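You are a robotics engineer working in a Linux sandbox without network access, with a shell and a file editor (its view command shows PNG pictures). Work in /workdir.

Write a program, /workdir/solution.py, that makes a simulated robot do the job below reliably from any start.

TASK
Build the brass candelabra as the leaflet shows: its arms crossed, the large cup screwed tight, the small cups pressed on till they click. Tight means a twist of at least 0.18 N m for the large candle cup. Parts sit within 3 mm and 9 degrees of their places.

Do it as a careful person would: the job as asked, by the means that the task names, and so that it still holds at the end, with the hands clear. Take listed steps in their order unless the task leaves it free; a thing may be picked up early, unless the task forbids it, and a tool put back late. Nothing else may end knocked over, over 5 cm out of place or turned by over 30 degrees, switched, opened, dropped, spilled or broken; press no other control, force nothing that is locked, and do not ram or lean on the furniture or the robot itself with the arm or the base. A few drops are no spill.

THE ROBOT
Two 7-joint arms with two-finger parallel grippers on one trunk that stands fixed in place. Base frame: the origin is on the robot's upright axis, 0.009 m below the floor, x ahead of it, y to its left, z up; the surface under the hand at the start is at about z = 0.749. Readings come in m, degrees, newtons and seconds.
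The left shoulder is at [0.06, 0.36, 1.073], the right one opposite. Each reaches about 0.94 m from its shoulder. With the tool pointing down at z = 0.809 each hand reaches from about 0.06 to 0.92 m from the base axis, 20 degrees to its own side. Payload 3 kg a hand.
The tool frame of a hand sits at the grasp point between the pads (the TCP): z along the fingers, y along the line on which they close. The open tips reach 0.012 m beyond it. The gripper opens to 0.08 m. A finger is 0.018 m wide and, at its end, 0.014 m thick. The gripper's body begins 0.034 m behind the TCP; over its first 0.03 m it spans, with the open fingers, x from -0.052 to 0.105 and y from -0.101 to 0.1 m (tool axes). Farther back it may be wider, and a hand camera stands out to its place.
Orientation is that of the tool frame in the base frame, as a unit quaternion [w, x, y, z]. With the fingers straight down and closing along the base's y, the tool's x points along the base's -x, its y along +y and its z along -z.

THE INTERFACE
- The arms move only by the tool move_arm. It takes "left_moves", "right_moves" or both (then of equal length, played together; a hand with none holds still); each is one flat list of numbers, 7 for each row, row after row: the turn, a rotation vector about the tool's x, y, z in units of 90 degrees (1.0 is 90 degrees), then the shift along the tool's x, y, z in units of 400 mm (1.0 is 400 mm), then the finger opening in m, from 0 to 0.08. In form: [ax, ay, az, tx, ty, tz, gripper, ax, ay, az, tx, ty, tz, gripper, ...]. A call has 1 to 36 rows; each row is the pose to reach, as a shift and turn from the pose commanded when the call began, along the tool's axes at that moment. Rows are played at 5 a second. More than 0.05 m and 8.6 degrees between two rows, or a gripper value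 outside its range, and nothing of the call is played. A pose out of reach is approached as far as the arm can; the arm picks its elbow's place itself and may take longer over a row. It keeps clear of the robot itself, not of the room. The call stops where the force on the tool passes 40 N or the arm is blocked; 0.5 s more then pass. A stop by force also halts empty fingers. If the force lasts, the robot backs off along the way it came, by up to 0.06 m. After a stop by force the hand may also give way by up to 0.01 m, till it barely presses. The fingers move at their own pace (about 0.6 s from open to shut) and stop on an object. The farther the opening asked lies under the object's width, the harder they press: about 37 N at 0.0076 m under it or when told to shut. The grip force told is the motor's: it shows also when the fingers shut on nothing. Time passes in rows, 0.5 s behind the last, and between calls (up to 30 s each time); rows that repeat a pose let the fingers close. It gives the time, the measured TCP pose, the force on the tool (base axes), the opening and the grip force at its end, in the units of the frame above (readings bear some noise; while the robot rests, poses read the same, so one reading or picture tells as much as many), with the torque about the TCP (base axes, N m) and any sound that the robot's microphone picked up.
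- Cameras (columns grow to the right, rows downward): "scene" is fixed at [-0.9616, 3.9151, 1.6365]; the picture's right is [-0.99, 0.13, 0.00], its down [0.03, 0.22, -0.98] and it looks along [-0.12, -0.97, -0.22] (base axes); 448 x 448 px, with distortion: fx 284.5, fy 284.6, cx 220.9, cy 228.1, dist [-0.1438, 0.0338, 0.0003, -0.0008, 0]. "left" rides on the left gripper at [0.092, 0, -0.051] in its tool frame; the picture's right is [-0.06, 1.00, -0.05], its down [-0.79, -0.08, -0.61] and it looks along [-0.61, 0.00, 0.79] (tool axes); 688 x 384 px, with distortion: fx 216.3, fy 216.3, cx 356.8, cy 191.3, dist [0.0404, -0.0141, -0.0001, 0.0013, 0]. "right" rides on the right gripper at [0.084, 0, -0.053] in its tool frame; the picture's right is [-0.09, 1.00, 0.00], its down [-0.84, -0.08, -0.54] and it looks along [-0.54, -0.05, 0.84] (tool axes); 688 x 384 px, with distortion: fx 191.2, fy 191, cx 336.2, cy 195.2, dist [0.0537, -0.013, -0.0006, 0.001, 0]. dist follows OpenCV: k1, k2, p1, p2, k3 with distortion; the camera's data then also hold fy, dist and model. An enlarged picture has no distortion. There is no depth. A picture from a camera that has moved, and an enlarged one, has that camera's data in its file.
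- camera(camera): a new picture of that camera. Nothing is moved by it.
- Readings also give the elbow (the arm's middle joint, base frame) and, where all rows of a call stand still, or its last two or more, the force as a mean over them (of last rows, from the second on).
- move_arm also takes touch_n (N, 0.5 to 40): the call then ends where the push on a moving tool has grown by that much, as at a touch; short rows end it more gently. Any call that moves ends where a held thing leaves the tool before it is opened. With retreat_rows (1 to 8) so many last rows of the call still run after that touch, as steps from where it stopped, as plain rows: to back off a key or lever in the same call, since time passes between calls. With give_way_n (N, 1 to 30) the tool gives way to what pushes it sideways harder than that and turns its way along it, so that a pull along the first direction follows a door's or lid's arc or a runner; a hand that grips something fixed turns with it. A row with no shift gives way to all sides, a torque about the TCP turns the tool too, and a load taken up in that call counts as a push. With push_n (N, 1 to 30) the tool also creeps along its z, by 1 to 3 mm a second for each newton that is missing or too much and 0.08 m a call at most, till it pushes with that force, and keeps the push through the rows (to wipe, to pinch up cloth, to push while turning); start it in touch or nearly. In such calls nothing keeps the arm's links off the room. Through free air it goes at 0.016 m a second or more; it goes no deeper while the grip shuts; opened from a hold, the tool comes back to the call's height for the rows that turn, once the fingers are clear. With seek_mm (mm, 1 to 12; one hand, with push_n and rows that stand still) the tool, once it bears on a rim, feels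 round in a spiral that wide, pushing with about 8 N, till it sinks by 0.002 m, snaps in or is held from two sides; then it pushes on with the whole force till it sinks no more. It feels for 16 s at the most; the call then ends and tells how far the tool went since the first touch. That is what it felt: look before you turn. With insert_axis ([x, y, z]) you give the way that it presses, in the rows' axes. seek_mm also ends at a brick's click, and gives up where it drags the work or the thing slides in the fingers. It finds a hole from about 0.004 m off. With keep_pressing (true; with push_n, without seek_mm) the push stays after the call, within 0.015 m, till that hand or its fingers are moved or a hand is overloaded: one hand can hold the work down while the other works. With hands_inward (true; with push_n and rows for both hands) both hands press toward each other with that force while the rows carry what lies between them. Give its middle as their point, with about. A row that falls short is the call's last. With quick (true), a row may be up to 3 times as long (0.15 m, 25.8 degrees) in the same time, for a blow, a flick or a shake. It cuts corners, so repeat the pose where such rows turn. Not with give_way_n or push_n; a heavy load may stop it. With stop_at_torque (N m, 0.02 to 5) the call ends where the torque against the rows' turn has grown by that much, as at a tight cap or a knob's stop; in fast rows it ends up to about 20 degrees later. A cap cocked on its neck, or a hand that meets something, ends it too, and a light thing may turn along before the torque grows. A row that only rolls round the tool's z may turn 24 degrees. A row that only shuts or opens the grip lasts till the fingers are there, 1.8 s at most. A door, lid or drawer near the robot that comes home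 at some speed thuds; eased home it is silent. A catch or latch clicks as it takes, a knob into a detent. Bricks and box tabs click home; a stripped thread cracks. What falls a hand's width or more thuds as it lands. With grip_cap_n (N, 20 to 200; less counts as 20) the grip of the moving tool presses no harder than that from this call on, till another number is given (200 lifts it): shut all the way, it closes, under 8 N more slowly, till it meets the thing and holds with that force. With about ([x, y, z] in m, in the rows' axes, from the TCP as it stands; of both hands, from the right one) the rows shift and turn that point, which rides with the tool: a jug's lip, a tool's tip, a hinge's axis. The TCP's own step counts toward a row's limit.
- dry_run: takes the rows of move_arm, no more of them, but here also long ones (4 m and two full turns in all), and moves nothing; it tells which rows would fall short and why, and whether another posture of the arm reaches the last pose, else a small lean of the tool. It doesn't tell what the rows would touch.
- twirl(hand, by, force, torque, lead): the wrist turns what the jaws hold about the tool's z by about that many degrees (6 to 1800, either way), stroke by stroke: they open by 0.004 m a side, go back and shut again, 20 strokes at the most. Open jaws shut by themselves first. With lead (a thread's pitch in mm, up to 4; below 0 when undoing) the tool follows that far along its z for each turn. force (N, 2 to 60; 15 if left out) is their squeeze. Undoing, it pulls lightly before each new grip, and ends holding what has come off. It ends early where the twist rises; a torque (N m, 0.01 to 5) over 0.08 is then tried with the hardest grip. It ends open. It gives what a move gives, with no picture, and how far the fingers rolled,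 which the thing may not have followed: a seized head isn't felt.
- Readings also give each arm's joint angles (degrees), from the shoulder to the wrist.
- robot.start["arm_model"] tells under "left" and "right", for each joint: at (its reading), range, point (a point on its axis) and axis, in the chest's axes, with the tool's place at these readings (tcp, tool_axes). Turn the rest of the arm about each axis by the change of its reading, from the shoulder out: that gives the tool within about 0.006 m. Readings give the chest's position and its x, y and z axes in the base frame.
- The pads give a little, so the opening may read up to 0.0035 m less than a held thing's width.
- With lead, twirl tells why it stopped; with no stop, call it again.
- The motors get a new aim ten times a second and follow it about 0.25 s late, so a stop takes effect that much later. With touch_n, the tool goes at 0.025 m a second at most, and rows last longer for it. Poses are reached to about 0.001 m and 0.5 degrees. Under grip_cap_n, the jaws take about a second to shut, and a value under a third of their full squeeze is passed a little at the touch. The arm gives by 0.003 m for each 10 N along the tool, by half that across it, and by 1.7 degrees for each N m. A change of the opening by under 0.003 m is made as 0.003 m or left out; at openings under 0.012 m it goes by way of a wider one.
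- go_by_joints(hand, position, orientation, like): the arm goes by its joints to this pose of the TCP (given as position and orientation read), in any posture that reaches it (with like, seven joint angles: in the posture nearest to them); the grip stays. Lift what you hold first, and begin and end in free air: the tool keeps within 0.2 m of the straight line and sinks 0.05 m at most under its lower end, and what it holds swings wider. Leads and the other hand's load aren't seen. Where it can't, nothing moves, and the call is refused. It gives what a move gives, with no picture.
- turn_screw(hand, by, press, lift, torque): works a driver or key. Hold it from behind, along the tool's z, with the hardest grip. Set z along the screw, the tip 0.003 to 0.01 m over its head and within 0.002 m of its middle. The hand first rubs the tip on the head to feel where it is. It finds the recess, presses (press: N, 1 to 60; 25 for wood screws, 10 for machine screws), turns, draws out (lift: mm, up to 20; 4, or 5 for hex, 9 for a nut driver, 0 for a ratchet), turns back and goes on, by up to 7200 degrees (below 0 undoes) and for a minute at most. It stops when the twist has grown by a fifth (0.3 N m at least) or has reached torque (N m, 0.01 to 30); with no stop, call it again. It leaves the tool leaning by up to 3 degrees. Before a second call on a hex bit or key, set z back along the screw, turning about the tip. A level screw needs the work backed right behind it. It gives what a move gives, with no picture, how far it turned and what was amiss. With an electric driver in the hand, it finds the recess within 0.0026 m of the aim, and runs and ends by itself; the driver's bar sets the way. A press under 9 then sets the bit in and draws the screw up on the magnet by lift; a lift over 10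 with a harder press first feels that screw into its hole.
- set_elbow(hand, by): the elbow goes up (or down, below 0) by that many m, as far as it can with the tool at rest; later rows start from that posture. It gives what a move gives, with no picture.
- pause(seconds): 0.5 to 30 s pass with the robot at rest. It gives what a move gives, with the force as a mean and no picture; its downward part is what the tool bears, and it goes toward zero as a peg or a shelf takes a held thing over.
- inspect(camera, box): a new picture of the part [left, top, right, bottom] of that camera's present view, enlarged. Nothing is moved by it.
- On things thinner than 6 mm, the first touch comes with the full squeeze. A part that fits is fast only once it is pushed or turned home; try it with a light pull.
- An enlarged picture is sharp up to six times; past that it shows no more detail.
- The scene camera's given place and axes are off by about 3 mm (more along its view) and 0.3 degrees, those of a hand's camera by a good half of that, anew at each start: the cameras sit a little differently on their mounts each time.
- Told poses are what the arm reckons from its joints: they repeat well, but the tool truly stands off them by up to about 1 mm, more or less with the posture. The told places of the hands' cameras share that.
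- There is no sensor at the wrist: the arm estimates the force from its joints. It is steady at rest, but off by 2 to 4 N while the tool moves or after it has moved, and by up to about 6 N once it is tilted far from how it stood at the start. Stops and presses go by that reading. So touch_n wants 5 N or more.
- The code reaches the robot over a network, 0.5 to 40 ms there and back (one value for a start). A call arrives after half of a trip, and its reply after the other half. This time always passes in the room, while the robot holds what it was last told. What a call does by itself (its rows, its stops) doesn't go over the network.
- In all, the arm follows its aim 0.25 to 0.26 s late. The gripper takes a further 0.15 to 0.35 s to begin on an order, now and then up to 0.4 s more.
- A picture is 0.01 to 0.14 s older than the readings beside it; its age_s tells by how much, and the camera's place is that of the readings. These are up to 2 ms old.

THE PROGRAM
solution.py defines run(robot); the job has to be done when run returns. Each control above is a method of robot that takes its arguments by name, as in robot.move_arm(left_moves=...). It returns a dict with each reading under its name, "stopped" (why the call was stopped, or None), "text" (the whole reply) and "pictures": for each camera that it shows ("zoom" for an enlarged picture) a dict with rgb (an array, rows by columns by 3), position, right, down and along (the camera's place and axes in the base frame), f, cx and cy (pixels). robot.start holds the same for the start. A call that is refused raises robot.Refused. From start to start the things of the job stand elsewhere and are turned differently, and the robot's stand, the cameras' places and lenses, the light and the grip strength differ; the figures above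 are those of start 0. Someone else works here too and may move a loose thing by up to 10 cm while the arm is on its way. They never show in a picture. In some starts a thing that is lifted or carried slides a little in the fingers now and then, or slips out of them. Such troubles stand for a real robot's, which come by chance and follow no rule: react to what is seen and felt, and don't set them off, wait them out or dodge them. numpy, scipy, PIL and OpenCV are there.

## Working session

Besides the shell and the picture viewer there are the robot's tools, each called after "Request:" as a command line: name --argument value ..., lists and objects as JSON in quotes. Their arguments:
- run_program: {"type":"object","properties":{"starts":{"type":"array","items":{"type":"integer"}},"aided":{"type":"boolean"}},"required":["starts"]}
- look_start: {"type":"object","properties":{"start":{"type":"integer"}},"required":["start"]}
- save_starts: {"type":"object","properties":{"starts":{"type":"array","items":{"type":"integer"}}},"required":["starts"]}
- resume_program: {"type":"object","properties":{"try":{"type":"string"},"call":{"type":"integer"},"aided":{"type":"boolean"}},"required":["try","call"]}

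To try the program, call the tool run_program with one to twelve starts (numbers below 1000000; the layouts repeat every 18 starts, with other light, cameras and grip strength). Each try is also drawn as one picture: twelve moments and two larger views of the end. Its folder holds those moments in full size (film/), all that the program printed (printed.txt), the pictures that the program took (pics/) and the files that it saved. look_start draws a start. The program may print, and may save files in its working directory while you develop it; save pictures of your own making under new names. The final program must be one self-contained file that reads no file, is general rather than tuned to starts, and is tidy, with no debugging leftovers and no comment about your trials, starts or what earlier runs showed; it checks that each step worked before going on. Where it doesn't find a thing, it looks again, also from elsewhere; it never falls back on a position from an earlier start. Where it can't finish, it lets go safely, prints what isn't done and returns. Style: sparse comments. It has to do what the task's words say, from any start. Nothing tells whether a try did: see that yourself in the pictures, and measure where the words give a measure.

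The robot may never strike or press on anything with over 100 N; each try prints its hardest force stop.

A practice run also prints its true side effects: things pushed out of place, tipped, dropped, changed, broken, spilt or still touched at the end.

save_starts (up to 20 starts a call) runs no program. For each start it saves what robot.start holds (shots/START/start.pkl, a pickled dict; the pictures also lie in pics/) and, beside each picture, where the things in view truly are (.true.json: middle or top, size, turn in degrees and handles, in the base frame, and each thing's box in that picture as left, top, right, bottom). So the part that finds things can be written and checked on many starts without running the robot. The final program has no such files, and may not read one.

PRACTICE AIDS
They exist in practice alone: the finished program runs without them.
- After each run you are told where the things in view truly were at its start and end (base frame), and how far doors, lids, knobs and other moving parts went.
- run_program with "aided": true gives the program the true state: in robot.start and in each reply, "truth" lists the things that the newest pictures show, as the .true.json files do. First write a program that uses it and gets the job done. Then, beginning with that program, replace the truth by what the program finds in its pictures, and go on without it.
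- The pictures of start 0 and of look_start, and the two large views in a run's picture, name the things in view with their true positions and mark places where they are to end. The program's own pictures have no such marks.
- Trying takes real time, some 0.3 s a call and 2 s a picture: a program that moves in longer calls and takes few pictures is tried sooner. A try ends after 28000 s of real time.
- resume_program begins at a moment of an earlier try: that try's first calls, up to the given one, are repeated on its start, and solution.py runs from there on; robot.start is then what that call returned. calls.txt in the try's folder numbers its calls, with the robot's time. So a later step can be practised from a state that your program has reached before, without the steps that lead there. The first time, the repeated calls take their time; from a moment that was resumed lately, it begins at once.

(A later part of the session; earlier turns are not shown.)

View /workdir/v/a.png

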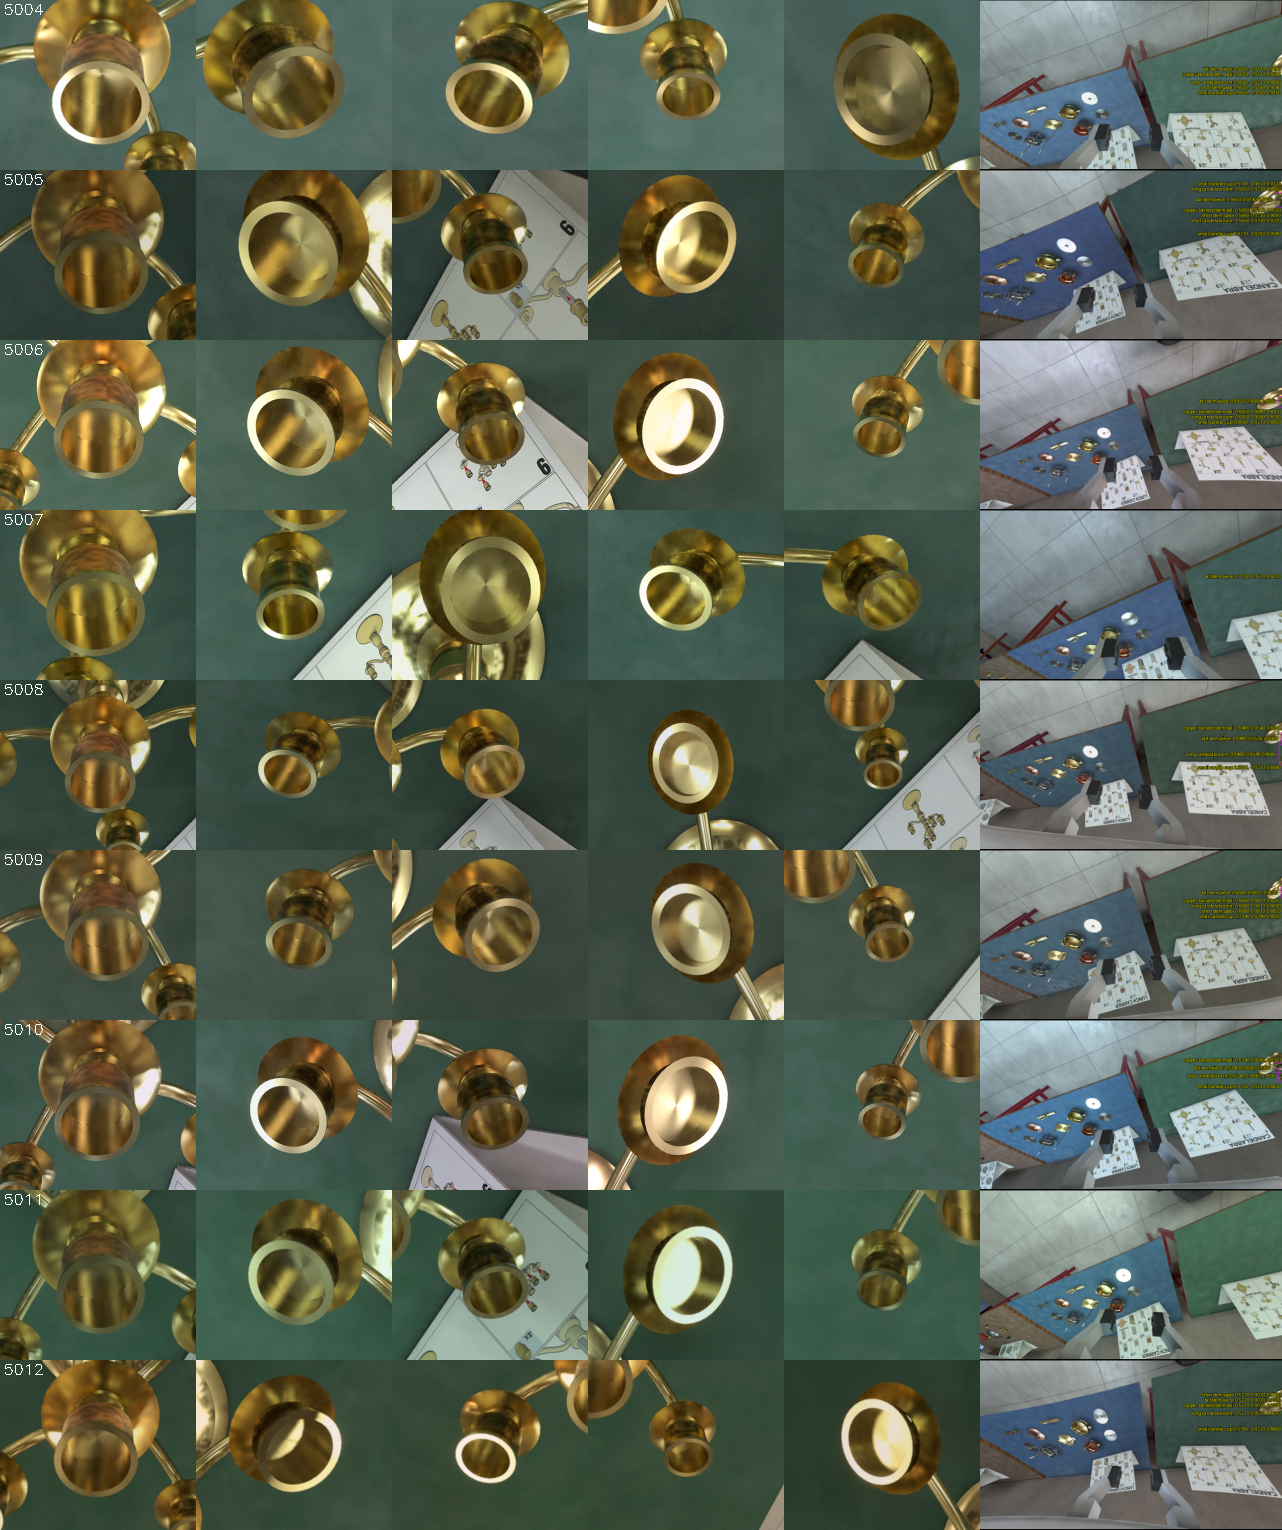

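View /workdir/v/b.png

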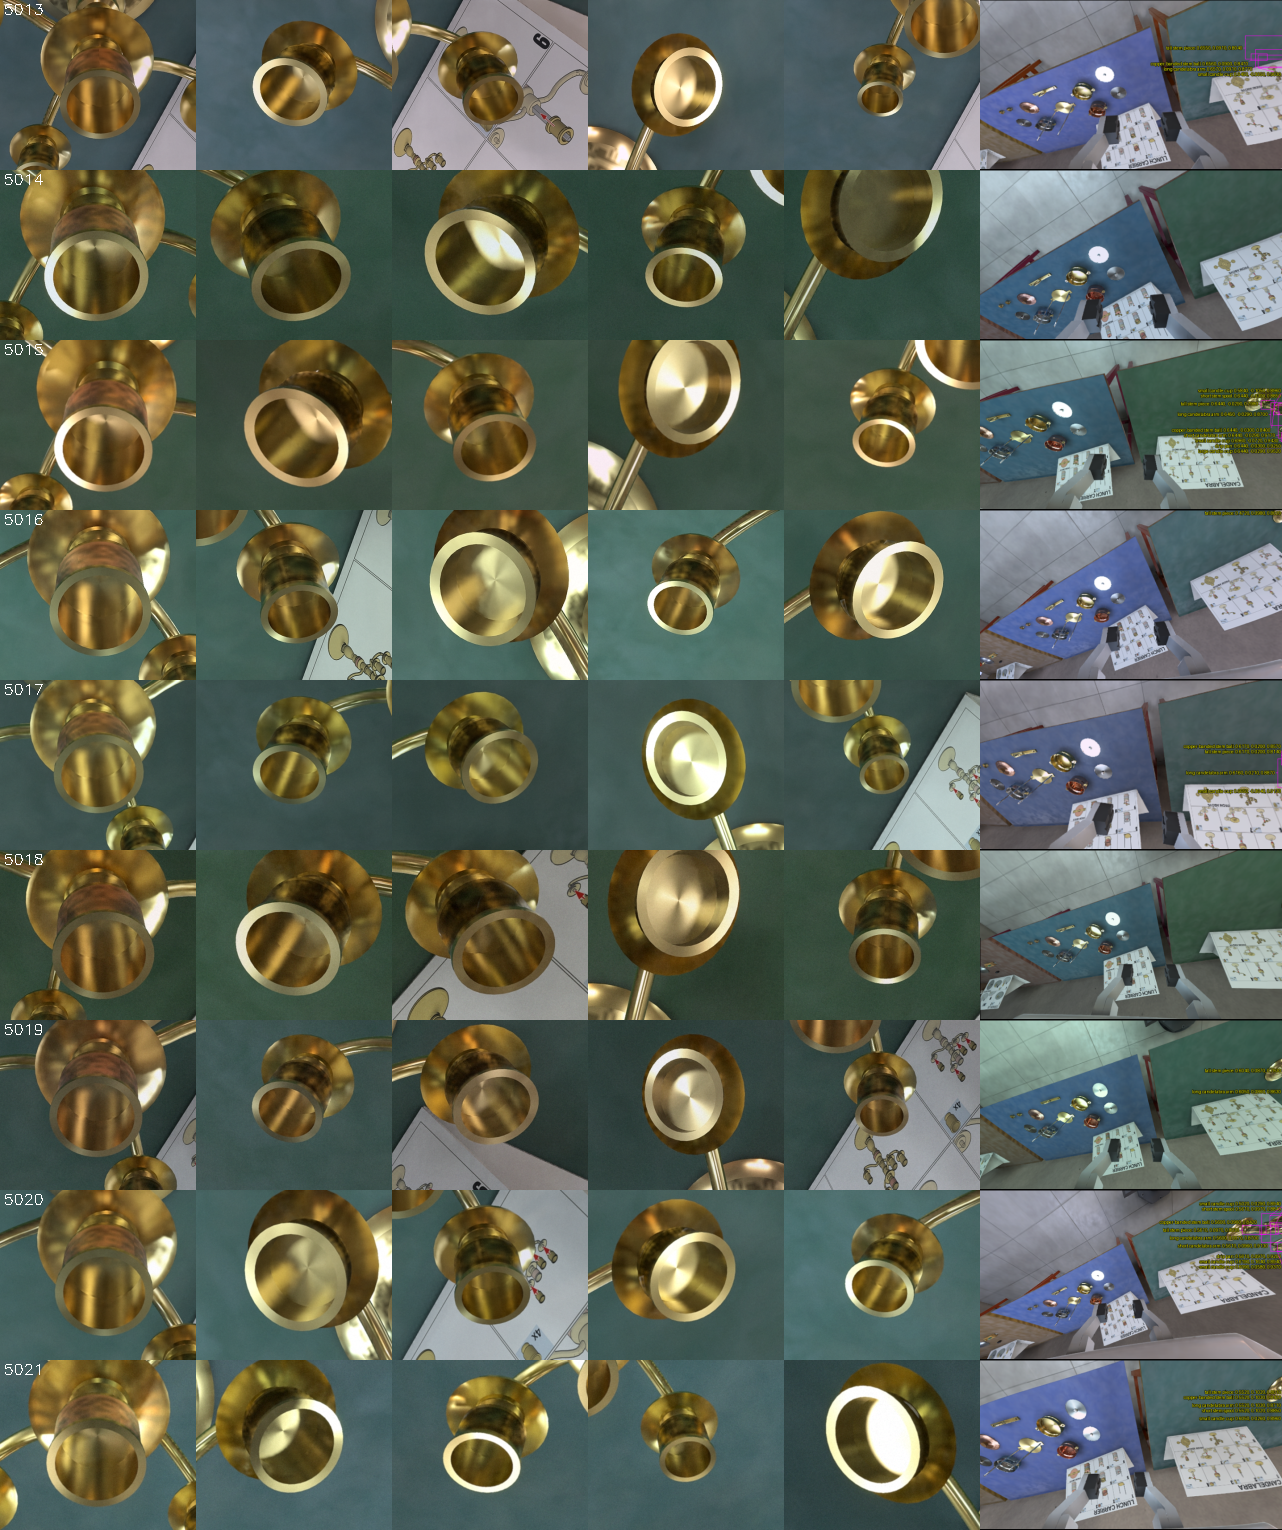

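```bash
cd /workdir && md5sum solution.py runs/037_start5004/solution.py runs/038_start5021/solution.py; grep -c "open(\|pickle\|truth\|dbg" solution.py; cat runs/03[78]_*/printed.txt | sed 's/about [0-9.]*/about X/' | sort | uniq -c; grep -l slipped runs/03[78]_*/printed.txt | wc -l; grep -ho "about [0-9.]*" runs/03[78]_*/printed.txt | sort | sed -n '1p;$p'
```

```text
a214a2d869737bbf156c438dae53fd22  solution.py
a214a2d869737bbf156c438dae53fd22  runs/037_start5004/solution.py
a214a2d869737bbf156c438dae53fd22  runs/038_start5021/solution.py
0
     18 The candelabra is built; all of the small cups have clicked.
     18 The large cup is tight, at a twist of about X N m.
      1 Trying again, as the drip pan slipped out of the fingers.
      1 Trying again, as the large cup is not as it seemed.
      1 Trying again, as the long arm slipped out of the fingers.
      1 Trying again, as the short arm is no longer where it was.
      1 Trying again, as the small cup is not as it seemed.
      3 Trying again, as the small cup slipped out of the fingers.
      1 Trying again, as the stem ball is not as it seemed.
      2 Trying again, as the stem ball slipped out of the fingers.
      1 Trying again, as the stem spool slipped out of the fingers.
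      1 Trying again, as the tall stem piece is no longer where it was.
      1 Trying again, as the tall stem piece is not as it seemed.
4
about 0.37
about 0.59
```

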